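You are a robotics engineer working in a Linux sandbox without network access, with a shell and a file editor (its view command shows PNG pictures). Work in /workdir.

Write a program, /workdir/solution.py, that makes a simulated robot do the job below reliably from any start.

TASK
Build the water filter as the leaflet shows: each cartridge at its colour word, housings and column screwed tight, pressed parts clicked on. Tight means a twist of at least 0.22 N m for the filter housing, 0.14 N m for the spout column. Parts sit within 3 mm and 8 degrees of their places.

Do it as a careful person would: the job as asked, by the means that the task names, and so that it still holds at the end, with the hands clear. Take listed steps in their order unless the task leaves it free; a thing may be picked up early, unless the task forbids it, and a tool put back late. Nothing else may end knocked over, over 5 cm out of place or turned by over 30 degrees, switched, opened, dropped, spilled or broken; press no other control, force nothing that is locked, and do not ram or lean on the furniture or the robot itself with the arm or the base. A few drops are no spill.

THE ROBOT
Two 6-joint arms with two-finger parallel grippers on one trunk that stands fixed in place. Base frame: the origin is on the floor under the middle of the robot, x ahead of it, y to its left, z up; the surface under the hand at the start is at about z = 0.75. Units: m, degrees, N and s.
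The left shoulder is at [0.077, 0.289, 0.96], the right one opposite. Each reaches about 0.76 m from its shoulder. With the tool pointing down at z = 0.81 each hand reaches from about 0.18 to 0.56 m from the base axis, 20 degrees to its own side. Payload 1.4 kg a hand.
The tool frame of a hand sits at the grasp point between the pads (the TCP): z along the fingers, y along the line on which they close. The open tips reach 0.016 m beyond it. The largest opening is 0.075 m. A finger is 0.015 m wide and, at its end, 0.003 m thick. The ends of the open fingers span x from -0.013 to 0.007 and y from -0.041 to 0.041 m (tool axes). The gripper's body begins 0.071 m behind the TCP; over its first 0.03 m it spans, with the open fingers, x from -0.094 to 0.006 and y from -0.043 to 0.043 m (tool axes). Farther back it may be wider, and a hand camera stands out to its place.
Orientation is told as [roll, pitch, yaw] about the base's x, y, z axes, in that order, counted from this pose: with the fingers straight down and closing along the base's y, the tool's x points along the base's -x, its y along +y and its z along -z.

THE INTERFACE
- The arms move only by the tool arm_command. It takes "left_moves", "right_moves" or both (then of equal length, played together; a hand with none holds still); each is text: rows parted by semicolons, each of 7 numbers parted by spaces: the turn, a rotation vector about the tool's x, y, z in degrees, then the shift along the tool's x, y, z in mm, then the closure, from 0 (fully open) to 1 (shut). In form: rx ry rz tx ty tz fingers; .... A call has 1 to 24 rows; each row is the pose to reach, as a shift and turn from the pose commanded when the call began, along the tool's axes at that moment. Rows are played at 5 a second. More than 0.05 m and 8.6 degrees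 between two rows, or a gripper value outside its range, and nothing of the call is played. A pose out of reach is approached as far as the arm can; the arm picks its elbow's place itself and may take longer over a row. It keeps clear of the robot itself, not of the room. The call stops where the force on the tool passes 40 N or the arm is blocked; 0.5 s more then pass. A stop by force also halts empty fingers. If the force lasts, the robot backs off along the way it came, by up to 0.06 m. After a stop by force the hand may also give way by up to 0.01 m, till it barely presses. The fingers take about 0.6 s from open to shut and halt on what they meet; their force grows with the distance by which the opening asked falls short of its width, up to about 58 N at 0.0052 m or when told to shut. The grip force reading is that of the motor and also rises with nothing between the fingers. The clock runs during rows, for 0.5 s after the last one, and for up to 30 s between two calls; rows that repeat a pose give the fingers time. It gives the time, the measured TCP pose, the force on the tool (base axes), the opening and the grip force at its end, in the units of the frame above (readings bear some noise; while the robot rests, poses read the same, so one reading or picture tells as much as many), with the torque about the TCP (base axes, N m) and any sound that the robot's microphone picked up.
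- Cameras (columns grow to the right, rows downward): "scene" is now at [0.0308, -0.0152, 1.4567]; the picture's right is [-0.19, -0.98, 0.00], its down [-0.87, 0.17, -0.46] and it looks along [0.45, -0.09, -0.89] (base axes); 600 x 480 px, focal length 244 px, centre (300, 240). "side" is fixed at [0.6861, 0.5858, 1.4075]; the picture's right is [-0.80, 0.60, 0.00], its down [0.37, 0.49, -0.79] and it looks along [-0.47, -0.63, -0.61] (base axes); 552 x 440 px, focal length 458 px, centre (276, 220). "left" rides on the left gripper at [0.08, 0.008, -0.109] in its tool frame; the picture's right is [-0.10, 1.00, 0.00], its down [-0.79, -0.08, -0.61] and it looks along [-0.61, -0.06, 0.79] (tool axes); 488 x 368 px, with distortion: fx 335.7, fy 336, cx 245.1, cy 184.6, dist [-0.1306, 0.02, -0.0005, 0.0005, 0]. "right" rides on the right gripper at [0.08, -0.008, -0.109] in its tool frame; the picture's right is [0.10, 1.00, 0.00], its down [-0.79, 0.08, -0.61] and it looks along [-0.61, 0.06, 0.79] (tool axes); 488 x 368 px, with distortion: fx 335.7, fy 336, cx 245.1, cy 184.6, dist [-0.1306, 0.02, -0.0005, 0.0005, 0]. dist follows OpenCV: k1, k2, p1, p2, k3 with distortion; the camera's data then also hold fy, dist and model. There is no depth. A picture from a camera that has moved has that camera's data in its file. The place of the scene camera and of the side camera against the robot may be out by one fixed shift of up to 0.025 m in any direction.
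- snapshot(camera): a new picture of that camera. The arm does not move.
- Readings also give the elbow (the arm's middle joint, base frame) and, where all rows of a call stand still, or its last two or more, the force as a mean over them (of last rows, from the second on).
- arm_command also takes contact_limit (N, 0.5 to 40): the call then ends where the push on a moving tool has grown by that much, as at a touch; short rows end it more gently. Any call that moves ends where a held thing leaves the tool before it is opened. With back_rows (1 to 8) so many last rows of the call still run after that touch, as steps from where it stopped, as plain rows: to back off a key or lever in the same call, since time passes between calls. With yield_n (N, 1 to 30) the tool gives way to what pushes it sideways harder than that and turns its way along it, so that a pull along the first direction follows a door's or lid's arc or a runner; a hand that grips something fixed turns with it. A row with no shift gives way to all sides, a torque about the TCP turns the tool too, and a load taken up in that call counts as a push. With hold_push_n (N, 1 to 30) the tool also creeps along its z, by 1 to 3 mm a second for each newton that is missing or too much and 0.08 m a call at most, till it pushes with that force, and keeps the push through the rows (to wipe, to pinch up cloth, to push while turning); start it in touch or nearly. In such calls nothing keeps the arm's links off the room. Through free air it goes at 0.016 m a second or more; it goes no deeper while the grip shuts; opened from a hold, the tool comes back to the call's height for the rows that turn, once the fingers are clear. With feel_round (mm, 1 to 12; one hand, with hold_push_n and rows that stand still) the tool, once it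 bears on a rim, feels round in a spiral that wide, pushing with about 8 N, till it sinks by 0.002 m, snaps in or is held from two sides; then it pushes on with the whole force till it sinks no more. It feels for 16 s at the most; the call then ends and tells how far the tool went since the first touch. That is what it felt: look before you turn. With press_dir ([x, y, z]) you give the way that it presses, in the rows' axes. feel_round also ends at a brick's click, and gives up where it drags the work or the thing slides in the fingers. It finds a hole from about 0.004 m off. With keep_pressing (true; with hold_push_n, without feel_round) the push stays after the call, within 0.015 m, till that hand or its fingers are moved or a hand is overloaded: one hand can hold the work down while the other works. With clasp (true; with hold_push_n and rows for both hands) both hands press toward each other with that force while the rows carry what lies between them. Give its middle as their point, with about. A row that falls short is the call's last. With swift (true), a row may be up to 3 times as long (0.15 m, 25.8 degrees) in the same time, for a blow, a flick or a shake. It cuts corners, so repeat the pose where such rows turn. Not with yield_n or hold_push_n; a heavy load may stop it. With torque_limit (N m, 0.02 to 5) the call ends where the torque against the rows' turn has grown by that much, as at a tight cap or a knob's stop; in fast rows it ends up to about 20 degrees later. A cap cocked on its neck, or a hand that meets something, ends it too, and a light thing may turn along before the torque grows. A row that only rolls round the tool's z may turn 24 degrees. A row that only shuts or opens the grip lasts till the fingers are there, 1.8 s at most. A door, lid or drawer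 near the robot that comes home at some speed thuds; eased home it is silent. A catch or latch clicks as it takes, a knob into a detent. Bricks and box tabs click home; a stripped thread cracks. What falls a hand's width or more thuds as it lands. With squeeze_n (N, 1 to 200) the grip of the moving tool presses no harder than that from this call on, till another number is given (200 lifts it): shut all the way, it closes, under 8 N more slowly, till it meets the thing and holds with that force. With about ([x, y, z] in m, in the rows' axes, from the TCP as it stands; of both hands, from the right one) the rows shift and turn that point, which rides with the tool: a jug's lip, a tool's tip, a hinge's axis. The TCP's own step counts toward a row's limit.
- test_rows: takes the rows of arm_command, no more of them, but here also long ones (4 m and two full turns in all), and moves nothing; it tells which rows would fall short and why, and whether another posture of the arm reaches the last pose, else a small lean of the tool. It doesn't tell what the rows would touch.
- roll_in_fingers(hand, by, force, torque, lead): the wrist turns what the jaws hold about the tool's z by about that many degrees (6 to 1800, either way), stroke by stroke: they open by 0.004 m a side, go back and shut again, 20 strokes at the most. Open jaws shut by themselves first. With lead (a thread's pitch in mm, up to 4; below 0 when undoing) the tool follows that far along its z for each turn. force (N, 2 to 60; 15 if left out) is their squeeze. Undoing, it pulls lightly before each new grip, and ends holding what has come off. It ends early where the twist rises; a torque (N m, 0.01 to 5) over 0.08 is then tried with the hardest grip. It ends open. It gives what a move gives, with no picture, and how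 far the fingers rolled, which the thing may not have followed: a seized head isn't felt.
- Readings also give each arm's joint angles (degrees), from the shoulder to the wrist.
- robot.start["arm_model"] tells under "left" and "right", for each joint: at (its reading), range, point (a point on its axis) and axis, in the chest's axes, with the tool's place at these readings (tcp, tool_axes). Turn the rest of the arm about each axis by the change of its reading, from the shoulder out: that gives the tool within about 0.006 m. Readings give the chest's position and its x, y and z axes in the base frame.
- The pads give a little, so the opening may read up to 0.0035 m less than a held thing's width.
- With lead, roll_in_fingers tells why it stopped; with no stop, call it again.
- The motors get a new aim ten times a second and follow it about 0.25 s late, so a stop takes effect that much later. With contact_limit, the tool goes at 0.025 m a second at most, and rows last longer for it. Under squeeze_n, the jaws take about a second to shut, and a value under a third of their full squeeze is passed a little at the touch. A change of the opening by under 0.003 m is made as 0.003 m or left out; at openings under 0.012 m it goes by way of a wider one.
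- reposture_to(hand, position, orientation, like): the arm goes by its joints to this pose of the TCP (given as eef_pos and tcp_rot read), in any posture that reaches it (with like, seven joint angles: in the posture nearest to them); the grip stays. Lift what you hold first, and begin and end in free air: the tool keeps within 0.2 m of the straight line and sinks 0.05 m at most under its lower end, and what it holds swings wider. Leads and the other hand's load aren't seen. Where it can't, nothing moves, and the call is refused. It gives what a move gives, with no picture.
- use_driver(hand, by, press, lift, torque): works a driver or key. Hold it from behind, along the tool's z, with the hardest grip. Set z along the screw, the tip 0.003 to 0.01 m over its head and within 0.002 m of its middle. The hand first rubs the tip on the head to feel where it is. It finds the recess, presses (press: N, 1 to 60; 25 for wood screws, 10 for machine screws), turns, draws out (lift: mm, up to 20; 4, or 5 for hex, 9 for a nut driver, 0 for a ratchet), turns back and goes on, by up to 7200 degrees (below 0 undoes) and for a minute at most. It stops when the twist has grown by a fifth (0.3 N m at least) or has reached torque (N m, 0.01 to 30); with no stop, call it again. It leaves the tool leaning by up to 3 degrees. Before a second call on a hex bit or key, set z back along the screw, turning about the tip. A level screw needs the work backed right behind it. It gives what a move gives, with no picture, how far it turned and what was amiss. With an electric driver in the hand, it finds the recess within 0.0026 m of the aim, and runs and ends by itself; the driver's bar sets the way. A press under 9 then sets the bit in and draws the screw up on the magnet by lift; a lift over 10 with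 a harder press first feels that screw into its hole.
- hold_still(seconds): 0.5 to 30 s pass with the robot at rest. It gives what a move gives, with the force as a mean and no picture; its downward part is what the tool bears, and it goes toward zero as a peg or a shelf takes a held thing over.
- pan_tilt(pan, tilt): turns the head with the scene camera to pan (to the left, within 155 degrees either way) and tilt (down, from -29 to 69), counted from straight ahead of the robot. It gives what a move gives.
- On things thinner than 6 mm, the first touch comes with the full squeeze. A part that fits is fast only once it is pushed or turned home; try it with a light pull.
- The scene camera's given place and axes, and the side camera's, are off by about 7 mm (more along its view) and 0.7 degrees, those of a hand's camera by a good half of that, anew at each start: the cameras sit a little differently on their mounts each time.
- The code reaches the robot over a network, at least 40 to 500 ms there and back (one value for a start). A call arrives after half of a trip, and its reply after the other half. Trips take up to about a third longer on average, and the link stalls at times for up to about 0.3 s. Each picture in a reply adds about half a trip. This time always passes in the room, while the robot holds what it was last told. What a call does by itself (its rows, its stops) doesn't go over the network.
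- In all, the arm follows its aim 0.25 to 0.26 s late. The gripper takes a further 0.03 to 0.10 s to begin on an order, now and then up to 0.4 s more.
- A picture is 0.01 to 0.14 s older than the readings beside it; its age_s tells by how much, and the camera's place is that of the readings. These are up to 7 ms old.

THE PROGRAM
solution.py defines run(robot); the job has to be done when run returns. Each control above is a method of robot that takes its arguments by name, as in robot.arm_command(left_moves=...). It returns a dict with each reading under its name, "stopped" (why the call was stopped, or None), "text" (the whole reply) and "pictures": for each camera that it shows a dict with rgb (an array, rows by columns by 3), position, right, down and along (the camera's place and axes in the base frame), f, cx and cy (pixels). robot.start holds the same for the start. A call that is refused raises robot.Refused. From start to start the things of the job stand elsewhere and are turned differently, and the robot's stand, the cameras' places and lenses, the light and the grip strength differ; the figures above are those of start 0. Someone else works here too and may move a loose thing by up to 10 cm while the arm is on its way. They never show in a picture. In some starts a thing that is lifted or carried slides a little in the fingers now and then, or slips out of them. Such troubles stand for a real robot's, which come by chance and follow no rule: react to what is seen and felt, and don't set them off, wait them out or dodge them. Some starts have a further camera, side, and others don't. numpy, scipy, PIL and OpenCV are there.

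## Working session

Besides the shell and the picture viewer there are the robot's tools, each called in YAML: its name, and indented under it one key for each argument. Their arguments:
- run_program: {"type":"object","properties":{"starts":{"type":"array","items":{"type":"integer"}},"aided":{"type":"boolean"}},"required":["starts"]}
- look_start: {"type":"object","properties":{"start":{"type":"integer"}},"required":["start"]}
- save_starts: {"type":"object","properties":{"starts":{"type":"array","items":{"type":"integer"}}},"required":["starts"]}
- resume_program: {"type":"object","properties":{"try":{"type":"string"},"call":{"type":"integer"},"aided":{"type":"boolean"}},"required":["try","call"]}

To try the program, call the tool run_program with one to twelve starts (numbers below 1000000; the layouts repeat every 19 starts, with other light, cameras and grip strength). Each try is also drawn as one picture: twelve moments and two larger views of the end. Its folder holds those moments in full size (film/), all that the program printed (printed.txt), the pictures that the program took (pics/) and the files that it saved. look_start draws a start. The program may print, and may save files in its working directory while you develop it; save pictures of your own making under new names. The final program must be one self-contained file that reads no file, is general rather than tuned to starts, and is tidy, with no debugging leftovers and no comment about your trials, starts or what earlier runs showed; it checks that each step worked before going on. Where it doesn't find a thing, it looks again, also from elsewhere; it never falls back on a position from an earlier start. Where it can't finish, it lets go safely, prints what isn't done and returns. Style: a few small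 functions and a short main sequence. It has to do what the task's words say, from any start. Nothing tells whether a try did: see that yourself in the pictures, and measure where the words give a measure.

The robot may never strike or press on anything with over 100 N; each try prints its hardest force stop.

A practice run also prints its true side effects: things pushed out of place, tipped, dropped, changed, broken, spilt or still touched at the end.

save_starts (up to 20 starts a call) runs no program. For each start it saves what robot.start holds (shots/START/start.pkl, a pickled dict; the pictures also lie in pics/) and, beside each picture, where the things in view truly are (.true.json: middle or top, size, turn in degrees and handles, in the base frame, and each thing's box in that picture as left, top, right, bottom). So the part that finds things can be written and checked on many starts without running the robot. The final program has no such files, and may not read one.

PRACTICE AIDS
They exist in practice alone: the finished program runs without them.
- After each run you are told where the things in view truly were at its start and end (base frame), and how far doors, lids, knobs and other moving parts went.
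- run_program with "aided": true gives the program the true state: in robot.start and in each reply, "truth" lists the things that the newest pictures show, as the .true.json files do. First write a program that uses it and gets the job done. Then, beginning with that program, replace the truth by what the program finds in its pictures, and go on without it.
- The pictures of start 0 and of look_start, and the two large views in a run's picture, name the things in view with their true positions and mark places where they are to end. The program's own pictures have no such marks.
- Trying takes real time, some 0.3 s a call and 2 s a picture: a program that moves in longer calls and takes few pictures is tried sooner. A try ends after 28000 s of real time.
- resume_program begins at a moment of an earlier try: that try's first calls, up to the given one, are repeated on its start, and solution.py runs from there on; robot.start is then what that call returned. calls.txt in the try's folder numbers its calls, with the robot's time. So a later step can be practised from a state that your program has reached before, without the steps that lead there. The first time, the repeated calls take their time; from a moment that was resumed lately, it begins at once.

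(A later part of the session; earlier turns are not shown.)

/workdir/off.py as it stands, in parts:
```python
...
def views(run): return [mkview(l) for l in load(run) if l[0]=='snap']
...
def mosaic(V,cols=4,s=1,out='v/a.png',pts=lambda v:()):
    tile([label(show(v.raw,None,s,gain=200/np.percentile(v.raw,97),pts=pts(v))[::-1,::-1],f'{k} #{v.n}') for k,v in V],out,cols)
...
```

```bash
cd /workdir && cat src/f_shapes.py src/dev.py src/explib.py src/exp2.py b.sh
```

```text
# ---------------------------------------------------------------- the parts' shapes and how they are found

# Colour: its two chroma figures, their tolerance, and how red, green and blue change on leaving it (0: any way).
BLUE = (-.14, -.23, .13, (.9, 0, -.9))
ORANGE = (.3, .14, .11, (-1, 1, 0))
RED = (.5, 0, .2, (-1, 1, 0))
GREEN = (-.27, .19, .16, (1.3, -1.3, 0))
BLACK = (0, -.02, .12, BRIGHTER)
PALE = (0, 0, .07, (0, 0, 0))
MIRROR = (0, 0, 9, (0, 0, 0))
CLEAR = None


class Shape:
    """Upright drums (bottom, top, radius, colour) and tubes (centre line, radius, colour), in millimetres."""

    def __init__(self, drums=(), tubes=()):
        self.drums = [(low * MM, high * MM, radius * MM, colour) for low, high, radius, colour in drums]
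        self.tubes = [(np.array(line) * MM, radius * MM, colour) for line, radius, colour in tubes]
        corners = [circle(UP * z, drum[2], 0, 12)[0] for drum in self.drums for z in drum[:2]]
        corners += [line + way * radius for line, radius, _ in self.tubes for way in (*np.eye(3), *-np.eye(3))]
        self.corners = np.vstack(corners)
        self.height, self.radius = self.corners[:, 2].max(), norm(self.corners[:, :2], axis=1).max()

    def visible(self, points, eye):
        rays = points[:, None] + unit(eye - points)[:, None] * np.geomspace(MM, .12, 24)[:, None]
        away, z = norm(rays[..., :2], axis=2), rays[..., 2]
        hits = [(z > low - 1e-5) & (z < high + 1e-5) & (away < radius - MM / 10) for low, high, radius, _ in self.drums]
        return ~np.any(hits, axis=(0, 2)) if hits else np.ones(len(points), bool)

    def outline(self, eye):
        """The edges that show from the point eye."""
        lines, tubes = [], list(self.tubes)
        for k, (low, high, radius, colour) in enumerate(self.drums):
            if colour is CLEAR:
                continue
            count = 24 if radius > 8 * MM else 12
            top = circle(UP * high, radius, colour[3], count)
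            covered = k + 1 < len(self.drums) and self.drums[k + 1][2] > radius - MM
            lines.append((*top[:2], np.tile(UP, (count, 1)), top[3]) if covered else top)
            if colour is not MIRROR and (k == 0 or any(colour[3])):
                lines.append(circle(UP * low, radius, colour[3], count))
            if high - low > 7 * MM:
                count = 3 + int((high - low) / (12 * MM))
                tubes.append((np.linspace(low + 2 * MM, high - 2 * MM, count)[:, None] * UP, radius, colour))
        for line, radius, colour in tubes:
            along, toward = unit(np.gradient(line, axis=0)), eye - line
            toward -= along * (toward * along).sum(1, keepdims=True)
            for side in (-1, 1):
                out = unit(side * np.cross(along, unit(toward)) + toward * radius / (toward ** 2).sum(1, keepdims=True))
                lines.append((line + out * radius, along, out, np.ones((len(line), 3)) * colour[3]))
        outline = join(lines)
        shown = self.visible(outline[0], eye)
        return tuple(column[shown] for column in outline)

    def skin(self, eye):
        """Points on the faces that show from the point eye, by colour."""
        facing = np.arctan2(eye[1], eye[0]) + np.array([-.6, 0, .6])
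        facing = np.c_[np.cos(facing), np.sin(facing), np.zeros(3)]
        patches = [(line + unit(eye - line) * radius, colour) for line, radius, colour in self.tubes]
        for low, high, radius, colour in self.drums:
            wall = [facing * radius + UP * (low + (high - low) * t) for t in (.3, .7)] * int(high - low > 7 * MM)
            patches.append((np.vstack(wall + [circle(UP * (high + MM / 50), radius * .65, 0, 6)[0]]), colour))
        patches = [(points[self.visible(points, eye)], colour) for points, colour in patches if colour not in (CLEAR, MIRROR)]
        return [patch for patch in patches if len(patch[0])]


def arc(x, z, radius, start, end, count):
    return [(x + radius * np.cos(a), 0, z + radius * np.sin(a)) for a in rad(np.linspace(start, end, count))]


def cartridge(colour):
    return Shape([(0, 94, 19, colour), (94, 100, 19, PALE), (100, 108, 5.7, PALE)])


SHAPES = {
    'seal': Shape(tubes=[([(x, z, 2) for x, _, z in arc(0, 0, 25.8, 0, 350, 36)], 2.15, BLACK)]),
    'white cartridge': cartridge(PALE),
    'black cartridge': cartridge(BLACK),
    'orange cartridge': cartridge(ORANGE),
    'cap': Shape([(.8, 13.7, 11.8, BLUE)]),
    'housing': Shape([(0, 10, 27, BLUE), (10, 115, 26.5, CLEAR), (115, 132.5, 17, BLUE)]),
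    'strainer': Shape([(1, 19.5, 6.4, PALE)]),
    'limiter': Shape([(1, 19.7, 6.2, RED)]),
    'elbow': Shape([(0, 34, 14.5, PALE), (34, 37, 12, PALE)],
                   [([(x, 0, 30) for x in (16, 18, 20)], 6.5, PALE), ([(x, 0, 30) for x in (23, 25, 27)], 5, PALE)]),
    'column': Shape([(0, 55, 15, MIRROR), (55, 60, 9.5, PALE), (60, 73, 5.5, PALE)]),
    'knob': Shape([(.7, 16, 13, GREEN)]),
    'spout': Shape([(0, 27, 9.6, MIRROR), (27, 29.5, 7, PALE)],
                   [([(0, 0, z) for z in (36, 44, 52, 60)] + arc(21, 67.5, 21, 180, 90, 5) + [(31, 0, 88.5), (40, 0, 88.5)]
                     + arc(50, 75.5, 13, 90, 0, 4) + [(63, 0, 70), (63, 0, 65)], 4.2, MIRROR)]),
}


def likeness(view, colour):
    """How well each pixel has this colour, from 0 to 1. The dark grey fingers give the white balance."""
    if id(colour) not in view.maps:
        grey = np.median(view.rgb[-40:, 180:310], axis=(0, 1)) + 3
        r, g, b = np.moveaxis(view.rgb * grey.mean() / grey, 2, 0)
        total = r + g + b + 12
        like = np.exp(-(((r - g) / total - colour[0]) ** 2 + ((g - b) / total - colour[1]) ** 2) ** 2 / colour[2] ** 4)
        shade = total / cv2.blur(cv2.dilate(cv2.blur(total, (7, 7)), np.ones((41, 41))), (31, 31))
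        if colour is BLACK or colour is PALE:
            like = like * np.interp(shade, (.3, .55), (1, 0)) if colour is BLACK else like * np.interp(shade, (.15, .3), (0, 1))
        view.maps[id(colour)] = like.astype(np.float32)
    return view.maps[id(colour)]


def colour_score(view, shape, T, shifts=np.zeros((1, 3))):
    """For each shift of the pose T, how well the colours suit the shape."""
    good = count = 0
    for points, colour in shape.skin(carry(inv(T), view.pose[:3, 3])):
        pixels = view.project(carry(T, points) + shifts[:, None])
        seen = view.shows(pixels)
        good, count = good + (sample(likeness(view, colour), pixels) * seen).sum(1), count + seen.sum(1)
    return (good + .25) / (count + .5)


def fit(view, shape, T, doubt, reaches=(8, 4, 2)):
    """Fits a shape to a picture from near the pose T. Gives the pose, how well it suits and how much is in sight."""
    def outline(T):
        return shape.outline(carry(inv(T), view.pose[:3, 3]))

    T = T @ twist(adjust(view, T, doubt, lambda T, reach: edge_matches(view, outline(T), T, reach), reaches)[0])
    lines = outline(T)
    pixels, normals, contrast = view.edges(lines, T, 3)
    seen = np.isfinite(contrast)
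    misses = ((view.project(lines[0], T) - pixels) * normals).sum(1)
    edges = np.minimum(contrast / .12, 1) * np.exp(-(misses / (.8 + .25 / norm(view.pose[:3, 3] - T[:3, 3]) * .4)) ** 2)
    return T, edges[seen].sum() / (seen.sum() + 3) * colour_score(view, shape, T)[0], seen.mean()


import pickle,time,traceback
np.set_printoptions(precision=2,suppress=True,linewidth=200)
LOG=[];TRUTH={};_out=open('dev.txt','w')
def say(*a): print(*a,file=_out,flush=True)
def save(): pickle.dump(LOG,open('log.pkl','wb'))
def extra(r):
    return {k:v for k,v in r.items() if not(k.startswith(('left_','right_','chest','head')) or k in('text','time_s','truth','pictures','stopped') or 'allow a turn' in k)}
def truth(r,name): return [t for t in r.get('truth',[]) if name in t['name']]
class Spy:
    def __init__(s,robot): s.r=robot;s.start=robot.start;s.Refused=robot.Refused;s.n=0;s.last=robot.start;s.truth=robot.start.get('truth',[])
    def __getattr__(s,name):
        def call(**k):
            r=getattr(s.r,name)(**k);s.n+=1;s.truth=r.get('truth',s.truth)
            if name=='snapshot': s.pic=r['pictures'][k['camera']]
            else:
                s.last=r;o={a:b for a,b in k.items() if not a.endswith('_moves')}
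                LOG.append(('call',s.n,name,k,{a:b for a,b in r.items() if a!='pictures'}))
                if r.get('stopped') or extra(r) or o: say('   #%d %.0fs'%(s.n,r['time_s']),name,o,r.get('stopped') or '',extra(r) or '')
            return r
        return call
_look=Hand.look
def look(h):
    v=_look(h);v.n=h.robot.n
    LOG.append(('snap',h.robot.n,h.side,dict(pic=h.robot.pic,q=h.q.copy(),mount=h.mount,x=h.rig.x.copy(),P=h.rig.P.copy(),width=h.width,truth=h.robot.truth)));return v
Hand.look=look
def snapx(rig):
    [l for l in LOG if l[0]=='snap'][-1][3]['x2']=rig.x.copy()
def calibrate(rig,H,first):
    sg=1 if H.side=='left' else -1;rims=base_rims(SOCKETS+[INLET,OUTLET])
    H.go(tool([.3,sg*.13-.05,.97],5,-sg*30));v=H.look();sc,B=seek_base(v)
    if first: rig.loosen_base(30,10,B)
    say(H.side,H.aligned,sc,rig.see_base(H,v,rims,(12,5,3,2),B),rig.x[48:]);c=rig.base()[:3,3];az=np.degrees(np.arctan2(*(c-H.root[:3,3])[[1,0]]))
    for pit,dy,z,back in((10,-50,.92,.06),(25,0,.92,.07),(0,60,.92,.02),(40,-30,.9,.06),(15,30,.88,.02)):
        yaw=az+dy*-sg;T=tool(c*[1,1,0]+[-back*np.cos(rad(yaw)),-back*np.sin(rad(yaw)),z],pit,yaw)
        if not H.reaches(T): say('unreach');continue
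        H.go(T);pre=inv(H.pose)@rig.base();v=H.look();ok=rig.see_base(H,v,rims,(10,4,2));snapx(rig);e=untwist(pre@inv(inv(H.pose)@rig.base()));say(ok,np.degrees(e[:3]),e[3:]*1000,(H.pose[:3,3]-T[:3,3])*1000)
    H.go(frame(p=[0,0,.1])@H.pose)
def home(H):
    sg=1 if H.side=='left' else -1;H.go(tool([.28,sg*.36,1.0],10,0))

RIMS=base_rims(SOCKETS+[INLET,OUTLET])
def up(T,z): return frame(p=[0,0,z])@T
def over(T,z): return up(T,max(0,z-T[2,3]))
def azim(H,p): return np.degrees(np.arctan2(*(np.array(p[:2])-H.root[:2,3])[::-1]))
def deg(T): x=untwist(T);return np.r_[np.degrees(x[:3]),x[3:]*1000].round(1)
def lean(T): return np.degrees(T[:2,2]).round(1)
def pick(H,name,p,g,pitch,yaw,squeeze,safe=.96,opening=None,doubt=spread((1,1,8),(6,6,1.5)),pyaw=np.pi):
    sh=SHAPES[name];T=flat(*p,pyaw);gp=lambda T:tool(carry(T,[0,0,g]),pitch,yaw)@frame(p=[0,0,-.01])
    H.closure=0;hover=up(gp(T),sh.height-g+.03)
    H.go(over(H.pose,safe),over(hover,safe),hover);v=H.look();T1,q,s=fit(v,sh,T,doubt,(14,8,4,2));say(name,'seen',q,s,(T1[:3,3]-p)*1000,lean(T1))
    if q<.25: raise RuntimeError('not seen')
    T=flat(*T1[:3,3],np.arctan2(T1[1,0],T1[0,0]))
    if opening: H.jaws(opening)
    H.go(up(gp(T),.015),step=.02);H.go(gp(T),step=.008);say(' at grasp',(H.pose[:3,3]-gp(T)[:3,3])*1000)
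    r=H.jaws(0,squeeze_n=squeeze);r=H.send([H.aim]*5);say(' width',H.width,r[H.side+'_gripper_force'])
    H.held=inv(H.pose)@T;H.held[1,3]=0;H.shape=sh
    H.go(up(H.pose,.04),step=.015);inhand(H)
def inhand(H):
    v=H.look();T,q,s=fit(v,H.shape,H.pose@H.held,spread((3,3,5),(3,3,2)));new=inv(H.pose)@T;say(' in hand q %.2f seen %.2f'%(q,s),deg(new@inv(H.held)),'lean',lean(T),'width',H.width)
    LOG[-1][3]['fit']=(H.shape,T)
    if q>.2:H.held=new
    v.hide(H.shape.corners,T);return v
def aimat(H,place,z,pitch,yaw):
    R=tool([0,0,0],pitch,yaw)[:3,:3];a=(R@H.held[:3,2]);ax=np.cross(a,UP);R=Rotation.from_rotvec(ax).as_matrix()@R
    return frame(R,carry(H.rig.base(),place)+UP*z-R@H.held[:3,3])
def off(H,place): return (carry(inv(H.rig.base())@H.pose@H.held,[0,0,0])-place)*1000
def bring(H,place,z,pitch,yaw,safe=.96,rims=RIMS,tol=1,dxy=(0,0,0)):
    T=aimat(H,place,z+.012,pitch,yaw);H.go(over(H.pose,safe),over(T,safe),T)
    H.rig.loosen_base(1,.4);b0=H.rig.base();v=inhand(H);ok=H.rig.see_base(H,v,rims,(8,4,2));snapx(H.rig);say(' base',ok,deg(inv(b0)@H.rig.base()),'off',off(H,place))
    place=place+np.array(dxy)*MM;T=aimat(H,place,z,pitch,yaw)
    for k in range(6):
        H.go(T,step=.006);e=off(H,place);say('  off',e,lean(H.pose@H.held))
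        if norm(e[:2])<tol:break
        if k<5:H.go(up(T,.008))
def state(H,place,tag):
    r=H.reply;say(' ',tag,off(H,place),'lean',lean(H.pose@H.held),'F',r[H.side+'_ft_force'],r[H.side+'_ft_torque'],'w',H.width,'stop',r['stopped'])
def press(H,n,rows=10,**k):
    d=H.pose[:3,:3].T@-UP
    return H.send([H.aim]*rows,hold_push_n=n,press_dir=[round(float(x),4) for x in d],**k)
def leave(H,opening,dz=.05):
    H.jaws(opening);H.send([H.aim]*2);T=up(H.pose,dz);H.go(T,step=.015);say('  left',(H.pose[:3,3]-T[:3,3])*1000)
def tr(H,*names):
    H.look()
    for n in names: say('  truth',[(t['name'],t['centre'],t['yaw'],t['tilt'],t['foot_top_z']) for t in truth({'truth':H.robot.truth},n)])
def mark(L,R): LOG.append(('mark',L.robot.n,L.rig.x.copy(),L.rig.P.copy(),[dict((k,v) for k,v in vars(H).items() if k in('way','read','q','closure','trust','aligned','aim','mount','held')) for H in(L,R)]));say('MARK',L.robot.n)
def resume(robot,blob):
    robot=Spy(robot);n,x,P,hs=pickle.loads(zlib.decompress(base64.b85decode(blob)));robot.n=n;rig=Rig();rig.x,rig.P=x,P;out=[]
    for side,d in zip(('left','right'),hs):
        H=Hand.__new__(Hand);H.robot,H.rig,H.side,H.root=robot,rig,side,Rig.ROOT[side];vars(H).update(d)
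        if side+'_width' in robot.start: H.note(robot.start)
        else: H.width=OPEN*(1-H.closure)
        out.append(H)
    return robot,rig,*out
def run(robot):
    try: main(robot)
    except Exception: say(traceback.format_exc());print('EXC')
    for l in LOG:
        if l[0]=='snap' and 'fit' in l[3]: l[3]['fit']=([k for k,v in SHAPES.items() if v is l[3]['fit'][0]][0],l[3]['fit'][1])
    save()
def main(robot):
    robot=Spy(robot);rig=Rig();L=Hand(robot,rig,'left');R=Hand(robot,rig,'right')
    home(L);calibrate(rig,R,True);home(R);calibrate(rig,L,False);home(L);mark(L,R)
    for p,S,sq in(((.505,-.245,.761),SOCKETS[2],2),((.505,-.335,.761),SOCKETS[1],5),((.505,-.425,.761),SOCKETS[0],1)):
        pick(R,'seal',p,.002,15,azim(R,p),sq,safe=.9,doubt=spread((5,5,1),(6,6,2)))
        c=carry(rig.base(),S);pit=15 if S is not SOCKETS[0] else 25;yaw=azim(R,c)
        bring(R,S,.017,pit,yaw,safe=.89);R.go(aimat(R,S,.003,pit,yaw),step=.003,contact_limit=4);state(R,S,'down');inhand(R)
        leave(R,.075);tr(R,'seal');mark(L,R)
    home(R)
    p=(.4,.165,.754);S=SOCKETS[1];pick(L,'black cartridge',p,.07,25,azim(L,p),30,opening=.06);yaw=azim(L,carry(rig.base(),S))
    bring(L,S,.023,25,yaw,safe=.93);L.go(aimat(L,S,-.003,25,yaw),step=.003,contact_limit=5);state(L,S,'down')
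    for n in(5,10,20): press(L,n);state(L,S,f'press {n}')
    inhand(L);leave(L,.06,.08);tr(L,'carbon','base');mark(L,R)
#!/bin/bash
cd /workdir; cat src/[a-z]_*.py src/dev.py "$@" > solution.py; python3 -m py_compile solution.py
```

```bash
cd /workdir && cat off.py calls.py blob.py lay.py && python3 lay.py | cut -c1-330 && cat runs/007_start4/dev.txt | cut -c1-250
```

```text
import glob,pickle,time,sys
for f in sorted(glob.glob('/workdir/src/[a-z]_*.py')): exec(compile(open(f).read(),f,'exec'))
from vis import show,tile
np.set_printoptions(precision=2,suppress=True,linewidth=200)
class H_: pass
def load(run): return pickle.load(open(f'/workdir/runs/{run}/log.pkl','rb'))
def mkview(l,x=None):
    d=l[3];rig=Rig();rig.x=(d.get('x2',d['x']) if x is None else x).copy();rig.P=d['P'].copy();h=H_();h.side=l[2];h.q=d['q'];h.mount=d['mount'];h.width=d['width']
    v=View(d['pic'],rig.camera(h));v.rig=rig;v.hand=h;v.tool=rig.tool(h.side,h.q);v.raw=d['pic']['rgb'];v.truth=d['truth'];v.n=l[1];v.side=l[2]
    for piece in finger_body(h.width,-1)+finger_body(h.width,1): v.hide(piece,v.tool)
    v.hide(np.array([(x,y,z) for x in(12,-60) for y in(-75,75) for z in(-50,-70)])*MM,v.tool)
    return v
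def views(run): return [mkview(l) for l in load(run) if l[0]=='snap']
def label(im,t): 
    im=np.ascontiguousarray(im);cv2.putText(im,str(t),(4,18),0,.6,(255,255,0),2);return im
def mosaic(V,cols=4,s=1,out='v/a.png',pts=lambda v:()):
    tile([label(show(v.raw,None,s,gain=200/np.percentile(v.raw,97),pts=pts(v))[::-1,::-1],f'{k} #{v.n}') for k,v in V],out,cols)
def fitted(run,sel=None,cols=4,s=1,out='v/a.png'):
    S=[l for l in load(run) if l[0]=='snap'];V=[]
    for k,l in enumerate(S):
        if sel is None or k in sel: v=mkview(l);v.fit=l[3].get('fit');V.append((k,v))
    def pts(v):
        if not v.fit: return ()
        sh,T=SHAPES[v.fit[0]],v.fit[1];return [(v.project(sh.outline(carry(inv(T),v.pose[:3,3]))[0],T),(255,0,255))]
    mosaic(V,cols,s,out,pts);return len(S)
import pickle,sys
L=pickle.load(open(f'/workdir/runs/{sys.argv[1]}/log.pkl','rb'));want=set()
for a in sys.argv[2:]:
    a=a.split('-');want|=set(range(int(a[0]),int(a[-1])+1))
for l in L:
    if l[0]=='call' and l[1] in want:
        k,r=l[3],l[4];side='left' if 'left_moves' in k or k.get('hand')=='left' else 'right';rows=k.get(side+'_moves','').split(';')
        print(l[1],r['time_s'],side[0],len(rows),' '.join('%.1f'%float(x) for x in rows[-1].split()),{a:b for a,b in k.items() if 'moves' not in a and a!='press_dir'} or '',r[side+'_eef_pos'],r[side+'_tcp_rot'],r[side+'_ft_force'],r[side+'_width'],r[side+'_gripper_force'],(r['stopped'] or '')[:60])
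import pickle,sys,zlib,base64
L=pickle.load(open(f'/workdir/runs/{sys.argv[1]}/log.pkl','rb'));m=[l for l in L if l[0]=='mark' and l[1]==int(sys.argv[2])][0]
open('/workdir/src/blob.py','w').write('BLOB=%r\n'%base64.b85encode(zlib.compress(pickle.dumps(m[1:]))))
import json,glob,pickle,numpy as np
for s in range(19):
    T={}
    for f in glob.glob(f'shots/{s}/pics/*.true.json'):
        for t in json.load(open(f))['things']:
            T[(t['name'],tuple(t['centre']))]=t
    st=pickle.load(open(f'shots/{s}/start.pkl','rb'))
    print('S',s,'side' in st['pictures'],st.get('head pan, tilt'),st['left_eef_pos'],st['left_tcp_rot'],st['right_eef_pos'],st['right_tcp_rot'],st['chest position'],st['pictures']['left']['f'],st['pictures']['left']['rgb'].shape)
    print('    '+' '.join(f"{k[0].split()[0][:4]}{k[0].split()[-1][:3]}({int(k[1][0]*1000)},{int(k[1][1]*1000)}"+(f",y{int(T[k]['yaw'])}" if k[0] in('filter base','inlet elbow') else '')+(f",z{int(k[1][2]*1000)}" if k[0] in('filter base',) else '')+(f",t{T[k]['tilt']}" if T[k]['tilt'] else '')+")" for k in sorted(T)))
S 0 True [-11.2, 62.9] [0.3214, 0.0993, 0.9799] [-1.1, -0.9, -0.1] [0.2944, -0.1566, 0.9985] [0.5, 0.0, 0.0] [0.0001, -0.0, 0.9599] 335.7 (368, 488, 3)
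    carbcar(300,115) cartcap(205,115) cartcap(205,205) cartcap(205,295) filtbas(350,-90,y-90,z776) filthou(400,115) filthou(425,299) filthou(519,199) flowlim(308,-281) houssea(384,-475,t12) houssea(384,-273,t8) houssea(411,-383) inleelb(220,-345,y-91) minecar(300,295) sedicar(300,205) spoucol(304,-325)
S 1 True None [0.2832, 0.4344, 1.0081] [0.4, 0.1, 0.0] [0.2411, -0.4888, 1.0042] [-0.6, -0.2, -0.3] [0.0001, -0.0, 0.9598] 335.7 (368, 488, 3)
    carbcar(493,63) cartcap(392,239) cartcap(395,149) cartcap(398,59) filtbas(550,-140,y-90,z776) filthou(590,157) filthou(593,67) filthou(609,269) flowlim(486,-336) houssea(586,-528) houssea(590,-348) houssea(664,-197) inleelb(397,-399,y-91) inlestr(391,-334) minecar(486,243) sedicar(490,153)
S 2 True None [0.2921, 0.4171, 0.9769] [0.8, 0.5, 0.1] [0.3417, -0.1988, 0.9789] [0.8, -0.5, 0.1] [-0.0001, -0.0, 0.9601] 335.7 (368, 488, 3)
    carbcar(450,65) cartcap(355,65) cartcap(355,155) cartcap(355,245) filtbas(500,-140,y-90,z776) filthou(527,238) filthou(550,65) filthou(658,180) flowlim(450,-335) houssea(545,-550,t10) houssea(555,-435) houssea(555,-345) inleelb(363,-400,y-90) inlestr(355,-335) minecar(450,245) sedicar(450,155)
S 3 True None [0.3169, 0.1155, 0.9791] [0.2, -0.9, 0.0] [0.3405, -0.2014, 0.9791] [1.0, -0.7, -0.1] [-0.0002, -0.0, 0.96] 335.7 (368, 488, 3)
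    carbcar(410,126) cartcap(315,133) cartcap(322,223) cartcap(328,313) filtbas(450,-90,y-90,z776) filthou(510,119) filthou(516,209) filthou(523,299) flowlim(400,-285) houssea(505,-385) houssea(505,-295) houssea(518,-474) inleelb(313,-350,y-90) inlestr(305,-285) minecar(423,306) sedicar(400,254)
S 4 True None [0.3049, 0.1392, 0.979] [-0.2, -0.6, -0.2] [0.3017, -0.1404, 0.9789] [0.8, 0.0, 0.2] [0.0, 0.0, 0.9598] 335.7 (368, 488, 3)
    carbcar(400,165) cartcap(305,165) cartcap(305,255) cartcap(305,345) filtbas(450,-40,y-90,z776) filthou(500,165) filthou(500,255) filthou(623,341) flowlim(400,-235) houssea(505,-425) houssea(505,-335) houssea(505,-245) inleelb(313,-300,y-90) inlestr(305,-235) minecar(400,345) sedicar(390,289)
S 5 True None [0.2911, 0.1656, 1.0088] [0.9, 0.1, -0.2] [0.265, -0.058, 1.0153] [0.7, -0.1, 0.7] [-0.0001, -0.0001, 0.9599] 335.7 (368, 488, 3)
    carbcar(296,213) cartcap(201,218) cartcap(205,308) cartcap(210,398) filtbas(387,-32,y3,z776) filthou(395,208) filthou(400,298) filthou(428,479) flowlim(300,-185) houssea(378,-204,t8) houssea(405,-375) houssea(405,-285) inleelb(213,-250,y-90) minecar(305,393) sedicar(300,303) spoucol(269,-251)
S 6 True [-21.4, 60.0] [0.3031, 0.3875, 0.9767] [0.8, 1.1, 0.3] [0.3527, -0.3007, 0.9787] [0.5, -0.5, 0.7] [-0.0, -0.0001, 0.9599] 335.7 (368, 488, 3)
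    carbcar(400,15) cartcap(305,15) cartcap(305,105) cartcap(305,195) filtbas(450,-190,y-90,z776) filthou(489,184) filthou(500,15) filthou(617,101) flowlim(384,-384) houssea(463,-371,t8) houssea(489,-596) houssea(489,-484) inleelb(297,-450,y-90) inlestr(289,-385) minecar(400,195) sedicar(400,105)
S 7 True None [0.2876, 0.4227, 0.9753] [0.9, 0.7, 0.3] [0.2293, -0.5006, 0.9773] [-0.5, 0.4, -0.2] [-0.0, 0.0, 0.9599] 335.7 (368, 488, 3)
    carbcar(484,74) cartcap(389,83) cartcap(398,172) cartcap(406,262) filtbas(552,-147,y-89,z776) filthou(583,64) filthou(592,222) filthou(712,237) flowlim(500,-335) houssea(605,-435) houssea(623,-350,t12) houssea(645,-523,t2) inleelb(413,-400,y-90) inlestr(405,-335) minecar(501,253) sedicar(492,163)
S 8 True None [0.279, 0.4363, 0.9756] [0.7, 0.8, 0.2] [0.3238, -0.2219, 0.979] [0.6, 0.4, 0.0] [-0.0, 0.0001, 0.9599] 335.7 (368, 488, 3)
    carbcar(450,115) cartcap(355,115) cartcap(355,205) cartcap(355,295) filtbas(511,-94,y-87,z776) filthou(529,266) filthou(550,115) filthou(675,263) flowlim(450,-285) houssea(555,-385) houssea(572,-488,t8) houssea(589,-303,t1) inleelb(363,-350,y-90) inlestr(355,-285) minecar(450,295) sedicar(417,236)
S 9 True None [0.2515, 0.4769, 0.9763] [0.5, 0.1, 0.3] [0.2732, -0.4455, 0.9761] [-0.3, 0.1, -0.2] [-0.0, 0.0001, 0.96] 335.7 (368, 488, 3)
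    carbcar(450,215) cartcap(355,215) cartcap(355,305) cartcap(355,395) filtbas(500,10,y-90,z776) filthou(550,215) filthou(550,305) filthou(703,366) flowlim(450,-185) houssea(509,-184,t8) houssea(555,-285) houssea(583,-379,t1) inleelb(363,-250,y-90) inlestr(355,-185) minecar(450,395) sedicar(442,338)
S 10 True None [0.2928, 0.4171, 0.9763] [0.9, 0.5, 0.3] [0.3102, -0.2439, 0.9791] [0.7, -0.4, 0.1] [0.0001, 0.0001, 0.9599] 335.7 (368, 488, 3)
    carbcar(368,80) cartcap(274,89) cartcap(283,179) cartcap(292,268) filtbas(450,-140,y-90,z776) filthou(468,70) filthou(477,159) filthou(605,211) flowlim(398,-337) houssea(513,-413,t8) houssea(541,-323,t2) houssea(542,-528,t1) inleelb(314,-405,y-87) inlestr(303,-341) minecar(387,259) sedicar(378,169)
S 11 True [-5.9, 65.9] [0.3012, 0.1505, 0.9788] [0.0, -0.9, -0.2] [0.311, -0.3036, 0.9799] [-0.6, -1.7, 0.0] [-0.0001, -0.0, 0.9599] 335.7 (368, 488, 3)
    carbcar(266,162) cartcap(171,165) cartcap(173,255) cartcap(175,344) filtbas(350,-40,y-90,z776) filthou(366,160) filthou(368,250) filthou(487,331) flowlim(300,-235) houssea(405,-335) houssea(425,-246,t1) houssea(438,-418,t1) inleelb(213,-300,y-90) inlestr(205,-235) minecar(270,342) sedicar(268,252)
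S 12 True [3.0, 59.5] [0.294, 0.1581, 0.9794] [-0.8, -0.2, 0.0] [0.3106, -0.1175, 0.9785] [0.5, 0.3, 0.2] [-0.0, 0.0001, 0.9601] 335.7 (368, 488, 3)
    carbcar(425,160) cartcap(329,250) cartcap(329,340) cartcap(330,160) filtbas(455,-44,y-90,z776) filthou(461,484) filthou(524,251) filthou(525,161) flowlim(400,-235) houssea(461,-219,t11) houssea(480,-428,t12) houssea(521,-334) inleelb(313,-300,y-90) inlestr(305,-235) minecar(424,340) sedicar(424,250)
S 13 True None [0.2754, 0.4431, 0.9764] [-0.2, 0.9, 0.1] [0.2467, -0.4788, 0.9772] [0.0, 0.2, -0.3] [-0.0001, 0.0001, 0.96] 335.7 (368, 488, 3)
    carbcar(500,115) cartcap(405,115) cartcap(405,205) cartcap(405,295) filtbas(550,-90,y-90,z776) filthou(600,115) filthou(706,204) filthou(743,346) flowlim(485,-282) houssea(552,-286,t8) houssea(556,-471,t11) houssea(589,-382) inleelb(397,-346,y-90) inlestr(390,-281) minecar(500,295) sedicar(500,205)
S 14 True None [0.2548, 0.4701, 0.9769] [0.0, 0.3, 0.1] [0.2703, -0.455, 0.9768] [-0.6, 0.6, -0.2] [-0.0002, 0.0001, 0.9598] 335.7 (368, 488, 3)
    carbcar(450,165) cartcap(355,165) cartcap(355,255) cartcap(355,345) filtbas(500,-40,y-90,z776) filthou(544,462) filthou(550,165) filthou(550,255) flowlim(450,-235) houssea(534,-444,t8) houssea(566,-281,t8) houssea(619,-135) inleelb(363,-300,y-90) inlestr(355,-235) minecar(450,345) sedicar(450,255)
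S 15 True None [0.2994, 0.1471, 0.9789] [-0.8, -0.3, -0.2] [0.2975, -0.1506, 0.9786] [0.8, -0.1, 0.0] [-0.0, -0.0, 0.96] 335.7 (368, 488, 3)
    carbcar(353,165) cartcap(251,341) cartcap(254,251) cartcap(258,161) filtbas(400,-40,y-90,z776) filthou(421,355) filthou(449,259) filthou(453,169) flowlim(316,-231) houssea(421,-238) houssea(425,-328) houssea(428,-418) inleelb(231,-299,y-88) inlestr(221,-235) minecar(345,345) sedicar(349,255)
S 16 True None [0.2669, 0.4531, 0.9758] [0.8, 0.5, 0.3] [0.3088, -0.13, 0.98] [1.4, -1.0, 0.3] [0.0002, -0.0, 0.96] 335.7 (368, 488, 3)
    carbcar(483,248) cartcap(300,159) cartcap(390,156) cartcap(480,153) filtbas(462,-44,y-88,z776) filthou(307,354) filthou(487,348) filthou(625,292) flowlim(400,-235) houssea(474,-431,t10) houssea(495,-332) houssea(505,-245) inleelb(313,-300,y-90) inlestr(305,-235) minecar(303,254) sedicar(393,251)
S 17 True None [0.2527, 0.4751, 0.9769] [0.1, -0.1, 0.2] [0.3035, -0.1394, 0.9789] [1.0, -0.4, 0.2] [-0.0002, -0.0001, 0.96] 335.7 (368, 488, 3)
    carbcar(400,165) cartcap(305,165) cartcap(305,255) cartcap(305,345) filtbas(450,-40,y-90,z776) filthou(486,316) filthou(500,165) filthou(592,348) flowlim(400,-235) houssea(478,-381,t13) houssea(497,-216,t12) houssea(562,-132) inleelb(313,-300,y-90) inlestr(305,-235) minecar(400,345) sedicar(400,255)
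S 18 True None [0.2889, 0.4198, 0.9772] [0.0, 0.3, 0.3] [0.3443, -0.1991, 0.9786] [-0.4, -0.8, 0.0] [-0.0001, 0.0, 0.96] 335.7 (368, 488, 3)
    carbcar(428,62) cartcap(330,240) cartcap(331,150) cartcap(333,60) filtbas(500,-140,y-90,z776) filthou(506,244) filthou(526,153) filthou(528,63) flowlim(427,-335) houssea(512,-529,t13) houssea(565,-355,t1) houssea(611,-219) inleelb(339,-399,y-91) inlestr(332,-334) minecar(425,242) sedicar(426,152)
right True 3.3765793 True [ 0.44 -0.04 -1.54]
True [ 0.07 -0.08  0.18] [5.36 0.3  1.35] [ 3.5   0.81 -1.78]
True [-0.15  0.41  0.06] [1.46 0.55 0.4 ] [-3.79 -2.37 -1.99]
True [ 0.17 -0.07 -0.09] [-0.06 -1.33  0.4 ] [ 1.34  2.24 -0.17]
True [-0.12 -0.05  0.08] [ 0.2  -0.02  0.12] [-0.7  -0.88 -0.7 ]
True [-0.1   0.16 -0.07] [-0.19  0.39  0.24] [-0.03  0.85  1.75]
left True 3.7256923 True [ 0.45 -0.04 -1.56]
True [-0.16  0.04  0.07] [-1.08  1.34  1.46] [2.98 0.82 0.96]
True [-0.27  0.31  0.11] [ 1.22 -0.38  0.25] [-3.01  0.98 -2.69]
unreach
True [-0.09  0.1   0.16] [0.46 0.72 0.18] [-0.18  2.74 -0.27]
True [-0.06 -0.08 -0.01] [-0.38 -0.42 -0.12] [ 0.2  -1.34  3.18]
MARK 27
seal seen 0.6138683607750205 1.0 [0.8  1.79 0.84] [0.3 0.6]
 at grasp [-1.69 -1.09 -0.33]
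   #32 74s arm_command {'squeeze_n': 2}  
 width 0.0499 5.5
   #34 79s arm_command {} stopped in row 5 (right hand): the held thing left the tool; the commanded pose is now the measured one {'stopped in row 5 (right hand)': 'the held thing left the tool; the commanded pose is now the measured one'}
 in hand q 0.02 seen 0.75 [ 1.   0.4 -0.6 -2.   0.7 -0.1] lean [0.4 1.3] width 0.021
 in hand q 0.03 seen 0.79 [-0.4 -0.6 -0.5  0.2  1.   0. ] lean [-0.  -0.4] width 0.0
 base True [ 0.   0.  -0.   1.1 -0.4  0. ] off [-1.65 -1.62 28.02]
  off [-1.05 -0.74 25.38] [-0.2  0. ]
  off [-0.95 -0.66 24.97] [-0. -0.]
  off [-0.56 -0.36 25.16] [-0.  -0.1]
   #43 91s arm_command {'contact_limit': 4} stopped in row 6 (right hand): the force on the tool changed by as much as was asked; the commanded pose now lies on the row's line, as far along as the tool got {'stopped in row 6 (right hand)': "the force
  down [-0.37 -3.8  26.36] lean [ 0.9 -0.1] F [-0.6, -0.4, -0.2] [0.02, 0.04, 0.01] w 0.0 stop stopped in row 6 (right hand): the force on the tool changed by as much as was asked; the commanded pose now lies on the row's line, as far along as the to
 in hand q 0.04 seen 0.79 [-0.2 -1.9  0.4 -0.2  0.2 -0.2] lean [-0.9 -1.2] width 0.0
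  left [ 1.07  0.   -4.59]
  truth [('housing seal', [0.514, -0.243, 0.763], -91.0, 0, [0.761, 0.765]), ('housing seal', [0.502, -0.334, 0.763], -89.0, 0, [0.761, 0.765]), ('housing seal', [0.503, -0.423, 0.763], -89.0, 0, [0.761, 0.765])]
MARK 48
seal seen 0.6326652793205558 1.0 [-2.09  1.42  0.35] [0.3 0.1]
 at grasp [0.7  0.23 1.13]
   #53 106s arm_command {'squeeze_n': 5}  
 width 0.0494 6.4
   #55 111s arm_command {} stopped in row 5 (right hand): the held thing left the tool; the commanded pose is now the measured one {'stopped in row 5 (right hand)': 'the held thing left the tool; the commanded pose is now the measured one'}
 in hand q 0.01 seen 0.75 [-0.3 -0.3  0.  -1.2  1.4 -0. ] lean [-0.4 -0.2] width 0.0203
 in hand q 0.02 seen 0.81 [-0.3 -1.1  0.   0.9  1.2 -0.6] lean [-0.8 -1.2] width 0.0
 base True [ 0.   0.   0.1 -0.4  0.   0. ] off [ 0.39 -0.47 30.94]
  off [ 0.07 -0.9  26.22] [ 0.1 -0. ]
   #60 119s arm_command {'contact_limit': 4} stopped in row 5 (right hand): the force on the tool changed by as much as was asked; the commanded pose now lies on the row's line, as far along as the tool got {'stopped in row 5 (right hand)': "the forc
  down [ 2.15 -2.98 26.68] lean [0.6 0.5] F [-3.3, -2.1, 0.1] [0.04, -0.01, 0.05] w 0.0 stop stopped in row 5 (right hand): the force on the tool changed by as much as was asked; the commanded pose now lies on the row's line, as far along as the tool
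 in hand q 0.03 seen 0.79 [-0.5 -0.1 -0.4 -0.3  0.6  0. ] lean [ 0.7 -0. ] width 0.0
  left [-0.09 -0.06 -4.78]
  truth [('housing seal', [0.51, -0.242, 0.763], -92.0, 0, [0.761, 0.765]), ('housing seal', [0.506, -0.335, 0.763], -82.0, 0, [0.761, 0.765]), ('housing seal', [0.499, -0.423, 0.763], -89.0, 0, [0.761, 0.765])]
MARK 65
seal seen 0.5921390387877102 1.0 [-5.48  2.41  1.27] [-0.  -0.2]
 at grasp [-1.48  1.54  0.12]
   #70 135s arm_command {'squeeze_n': 1}  
 width 0.0544 1.9
   #72 138s arm_command {} stopped in row 5 (right hand): the held thing left the tool; the commanded pose is now the measured one {'stopped in row 5 (right hand)': 'the held thing left the tool; the commanded pose is now the measured one'}
 in hand q 0.01 seen 0.58 [-0.2  0.7  0.3 -1.9 -0.1 -0.2] lean [ 0.9 -0.3] width 0.0438
 in hand q 0.03 seen 0.83 [-0.3 -1.1 -0.7  2.1 -1.4  0.4] lean [-0.3 -1.3] width 0.0
 base True [ 0.   0.  -0.1 -1.   0.7  0. ] off [-1.82 -2.62 30.56]
  off [-0.31 -2.11 25.1 ] [ 0.1 -0.5]
  off [-0.46 -2.05 24.43] [ 0.4 -0.1]
  off [-0.41 -1.89 24.91] [-0.1 -0.5]
  off [-0.37 -1.81 24.68] [ 0.1 -0.2]
  off [-0.53 -1.54 24.12] [0.4 0.1]
  off [-0.35 -1.51 23.78] [ 0.1 -0.2]
   #88 160s arm_command {'contact_limit': 4} stopped in row 3 (right hand): the force on the tool changed by as much as was asked; the commanded pose now lies on the row's line, as far along as the tool got {'stopped in row 3 (right hand)': "the forc
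  down [ 0.55 -7.39 26.24] lean [ 1.3 -0. ] F [1.0, -0.1, 0.8] [-0.01, 0.02, 0.02] w 0.0 stop stopped in row 3 (right hand): the force on the tool changed by as much as was asked; the commanded pose now lies on the row's line, as far along as the too
 in hand q 0.05 seen 0.79 [-0.7  0.6  0.4 -0.8 -2.1 -0.4] lean [ 2.  -0.5] width 0.0
  left [ -9.24  -8.63 -23.61]
  truth [('housing seal', [0.51, -0.241, 0.763], -92.0, 0, [0.761, 0.765]), ('housing seal', [0.506, -0.334, 0.763], -82.0, 0, [0.761, 0.765]), ('housing seal', [0.501, -0.422, 0.763], -91.0, 0, [0.761, 0.765])]
MARK 93
black cartridge seen 0.6101934722583768 0.8023255813953488 [ 0.63  2.02 -1.44] [-0.2 -0.1]
 at grasp [ 0.24 -0.45 -0.93]
   #100 181s arm_command {'squeeze_n': 30}  
 width 0.0371 26.3
 in hand q 0.55 seen 0.53 [-0.6  0.7  0.3 -0.6 -0.3  0.3] lean [ 0.7 -1. ] width 0.0371
 in hand q 0.57 seen 0.52 [-0.2  0.1  0.1 -0.1 -0.3  0.2] lean [ 0.3 -0.3] width 0.0371
 base True [ 0.   0.  -0.1  0.8  0.2  0. ] off [-0.49 -1.03 34.01]
  off [-1.3  -2.21 20.76] [ 0.2 -0.3]
  off [ 1.22  1.49 27.28] [-0.3  0.1]
  off [ 1.56  1.26 24.87] [-0.2  0.3]
  off [ 0.9   0.8  25.97] [-0.2  0.1]
  off [ 3.44  3.31 28.49] [-0.6  0.5]
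  off [ 0.47  0.39 24.48] [-0.2  0.1]
   #117 205s arm_command {'contact_limit': 5}  
  down [0.21 0.25 0.63] lean [-0.4  0.2] F [0.0, 0.0, -0.2] [0.0, 0.01, -0.01] w 0.0371 stop None
   #118 207s arm_command {'hold_push_n': 5, 'press_dir': [0.4372, 0.013, 0.8993]}  
  press 5 [ 0.92  0.66 -1.76] lean [-0.6  0.3] F [-0.1, -0.7, 4.2] [0.18, 0.17, 0.0] w 0.0371 stop None
   #119 210s arm_command {'hold_push_n': 10, 'press_dir': [0.4403, 0.0128, 0.8977]}  
  press 10 [ 2.96  2.92 -2.71] lean [-1.1  0.7] F [-0.5, 0.1, 8.8] [0.29, 0.1, 0.06] w 0.0371 stop None
   #120 212s arm_command {'hold_push_n': 20, 'press_dir': [0.4513, 0.0122, 0.8923]}  
  press 20 [ 4.27  4.27 -3.93] lean [-1.8  1.2] F [-2.9, 3.5, 15.9] [0.18, 0.14, -0.04] w 0.0371 stop None
 in hand q 0.27 seen 0.47 [ 0.9 -2.8 -0.4 -0.5  0.6 -2.6] lean [-3.3  3.8] width 0.0371
  left [ -2.86   3.76 -50.17]
  truth [('carbon cartridge', [0.473, -0.041, 0.834], -108.0, 0, [0.78, 0.888])]
  truth [('filter base', [0.45, -0.04, 0.776], -90.0, 0, [0.75, 0.801])]
MARK 125
```

View /workdir/start0/pics/000_scene.png

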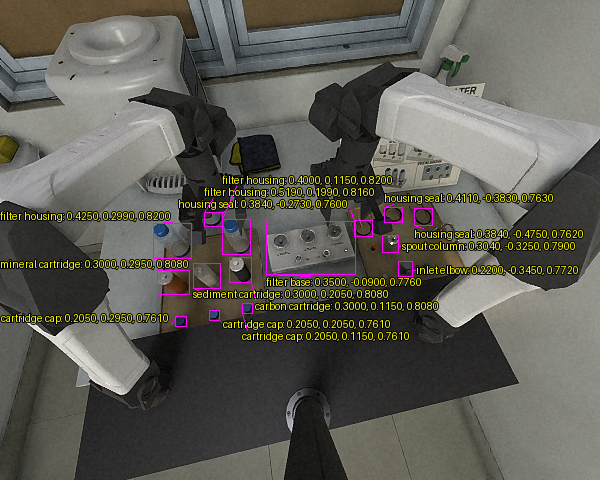

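View /workdir/start0/pics/000_side.png

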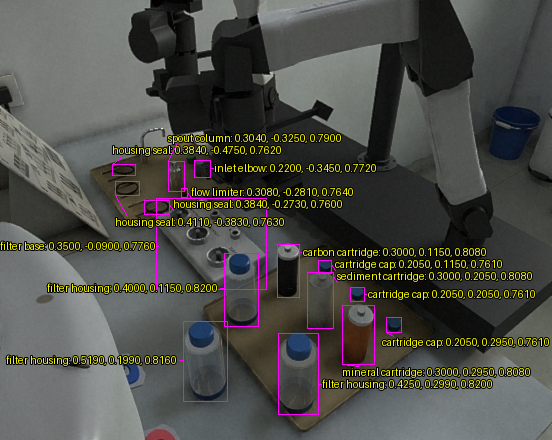

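```bash
cd /workdir && cat vis.py | head -50 && python3 -c "
from off import *
V=views('007_start4');print([(k,v.n,v.side) for k,v in enumerate(V)])
mosaic([(k,V[k]) for k in (11,12,15,19)],2,1.5)
"; ls v
```

```text
import numpy as np, cv2, pickle
from scipy.spatial.transform import Rotation as Ro
np.set_printoptions(precision=4,suppress=True,linewidth=200)
R0=np.diag([-1.,1,-1])
def rpy2R(r): return Ro.from_euler('xyz',r,degrees=True).as_matrix()@R0
def T_(R,p):
    T=np.eye(4);T[:3,:3]=R;T[:3,3]=p;return T
def ortho(M):
    u,_,v=np.linalg.svd(M);return u@v
def camT(pic): return T_(ortho(np.array([pic['right'],pic['down'],pic['along']]).T),pic['position'])
def toolT(r,h): return T_(rpy2R(r[h+'_tcp_rot']),r[h+'_eef_pos'])
def expT(x): return T_(Ro.from_rotvec(x[:3]).as_matrix(),x[3:6])
def logT(T): return np.r_[Ro.from_matrix(T[:3,:3]).as_rotvec(),T[:3,3]]
def proj(pic,T,P):
    c=(np.asarray(P)-T[:3,3])@T[:3,:3]; x=c[...,0]/c[...,2]; y=c[...,1]/c[...,2]
    k1,k2,p1,p2,k3=pic.get('dist',np.zeros(5)); r2=x*x+y*y; s=1+k1*r2+k2*r2*r2
    return np.stack([pic['f']*(x*s+2*p1*x*y+p2*(r2+2*x*x))+pic['cx'],pic.get('fy',pic['f'])*(y*s+p1*(r2+2*y*y)+2*p2*x*y)+pic['cy']],-1)
def rays(pic,T,uv):
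    K=np.array([[pic['f'],0,pic['cx']],[0,pic.get('fy',pic['f']),pic['cy']],[0,0,1]])
    n=cv2.undistortPoints(np.asarray(uv,float).reshape(-1,1,2),K,np.array(pic.get('dist',np.zeros(5)),float)).reshape(-1,2)
    return np.c_[n,np.ones(len(n))]@T[:3,:3].T
def onplane(pic,T,uv,z):
    d=rays(pic,T,uv); return T[:3,3]+d*((z-T[2,3])/d[:,2:3])
def snaps(path):
    return [(l[1],l[2],l[3],l[4]['pictures'][l[1]]) for l in pickle.load(open(path,'rb')) if l[0]=='snap']
def show(rgb,out,s=3,box=None,grid=None,gain=1.5,pts=()):
    im=np.clip(rgb*float(gain),0,255).astype(np.uint8); x0,y0,x1,y1=box or (0,0,im.shape[1],im.shape[0])
    im=cv2.resize(im[y0:y1,x0:x1],None,fx=s,fy=s,interpolation=cv2.INTER_CUBIC)
    for P,col in pts:
        for u,v in np.reshape(P,(-1,2)):
            if np.isfinite(u+v) and abs(u)+abs(v)<1e4: cv2.circle(im,(int(((u-x0+.5)*s-.5)*16),int(((v-y0+.5)*s-.5)*16)),14,col,-1,cv2.LINE_AA,4)
    if grid:
        for x in range(-(-x0//grid)*grid,x1,grid): cv2.putText(im,str(x),(int((x-x0+.5)*s),12),0,.4,(255,255,0)); cv2.line(im,(int((x-x0+.5)*s),0),(int((x-x0+.5)*s),20),(255,255,0))
        for y in range(-(-y0//grid)*grid,y1,grid): cv2.putText(im,str(y),(0,int((y-y0+.5)*s)),0,.4,(255,255,0)); cv2.line(im,(0,int((y-y0+.5)*s)),(20,int((y-y0+.5)*s)),(255,255,0))
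    if out: cv2.imwrite(out,im[...,::-1])
    return im
def tile(ims,out,cols,rot=False):
    h=max(i.shape[0] for i in ims);w=max(i.shape[1] for i in ims)
    W=np.zeros((h*(-(-len(ims)//cols)),w*cols,3),np.uint8)
    for k,i in enumerate(ims):
        if rot: i=i[::-1,::-1]
        W[k//cols*h:k//cols*h+i.shape[0],k%cols*w:k%cols*w+i.shape[1]]=i
    cv2.imwrite(out,W[...,::-1])
[(0, 3, 'right'), (1, 5, 'right'), (2, 7, 'right'), (3, 9, 'right'), (4, 11, 'right'), (5, 13, 'right'), (6, 17, 'left'), (7, 19, 'left'), (8, 21, 'left'), (9, 23, 'left'), (10, 25, 'left'), (11, 29, 'right'), (12, 35, 'right'), (13, 37, 'right'), (14, 44, 'right'), (15, 48, 'right'), (16, 50, 'right'), (17, 56, 'right'), (18, 58, 'right'), (19, 61, 'right'), (20, 65, 'right'), (21, 67, 'right'), (22, 73, 'right'), (23, 76, 'right'), (24, 89, 'right'), (25, 93, 'right'), (26, 96, 'left'), (27, 103, 'left'), (28, 105, 'left'), (29, 121, 'left'), (30, 125, 'left')]
a.png
b.png
```

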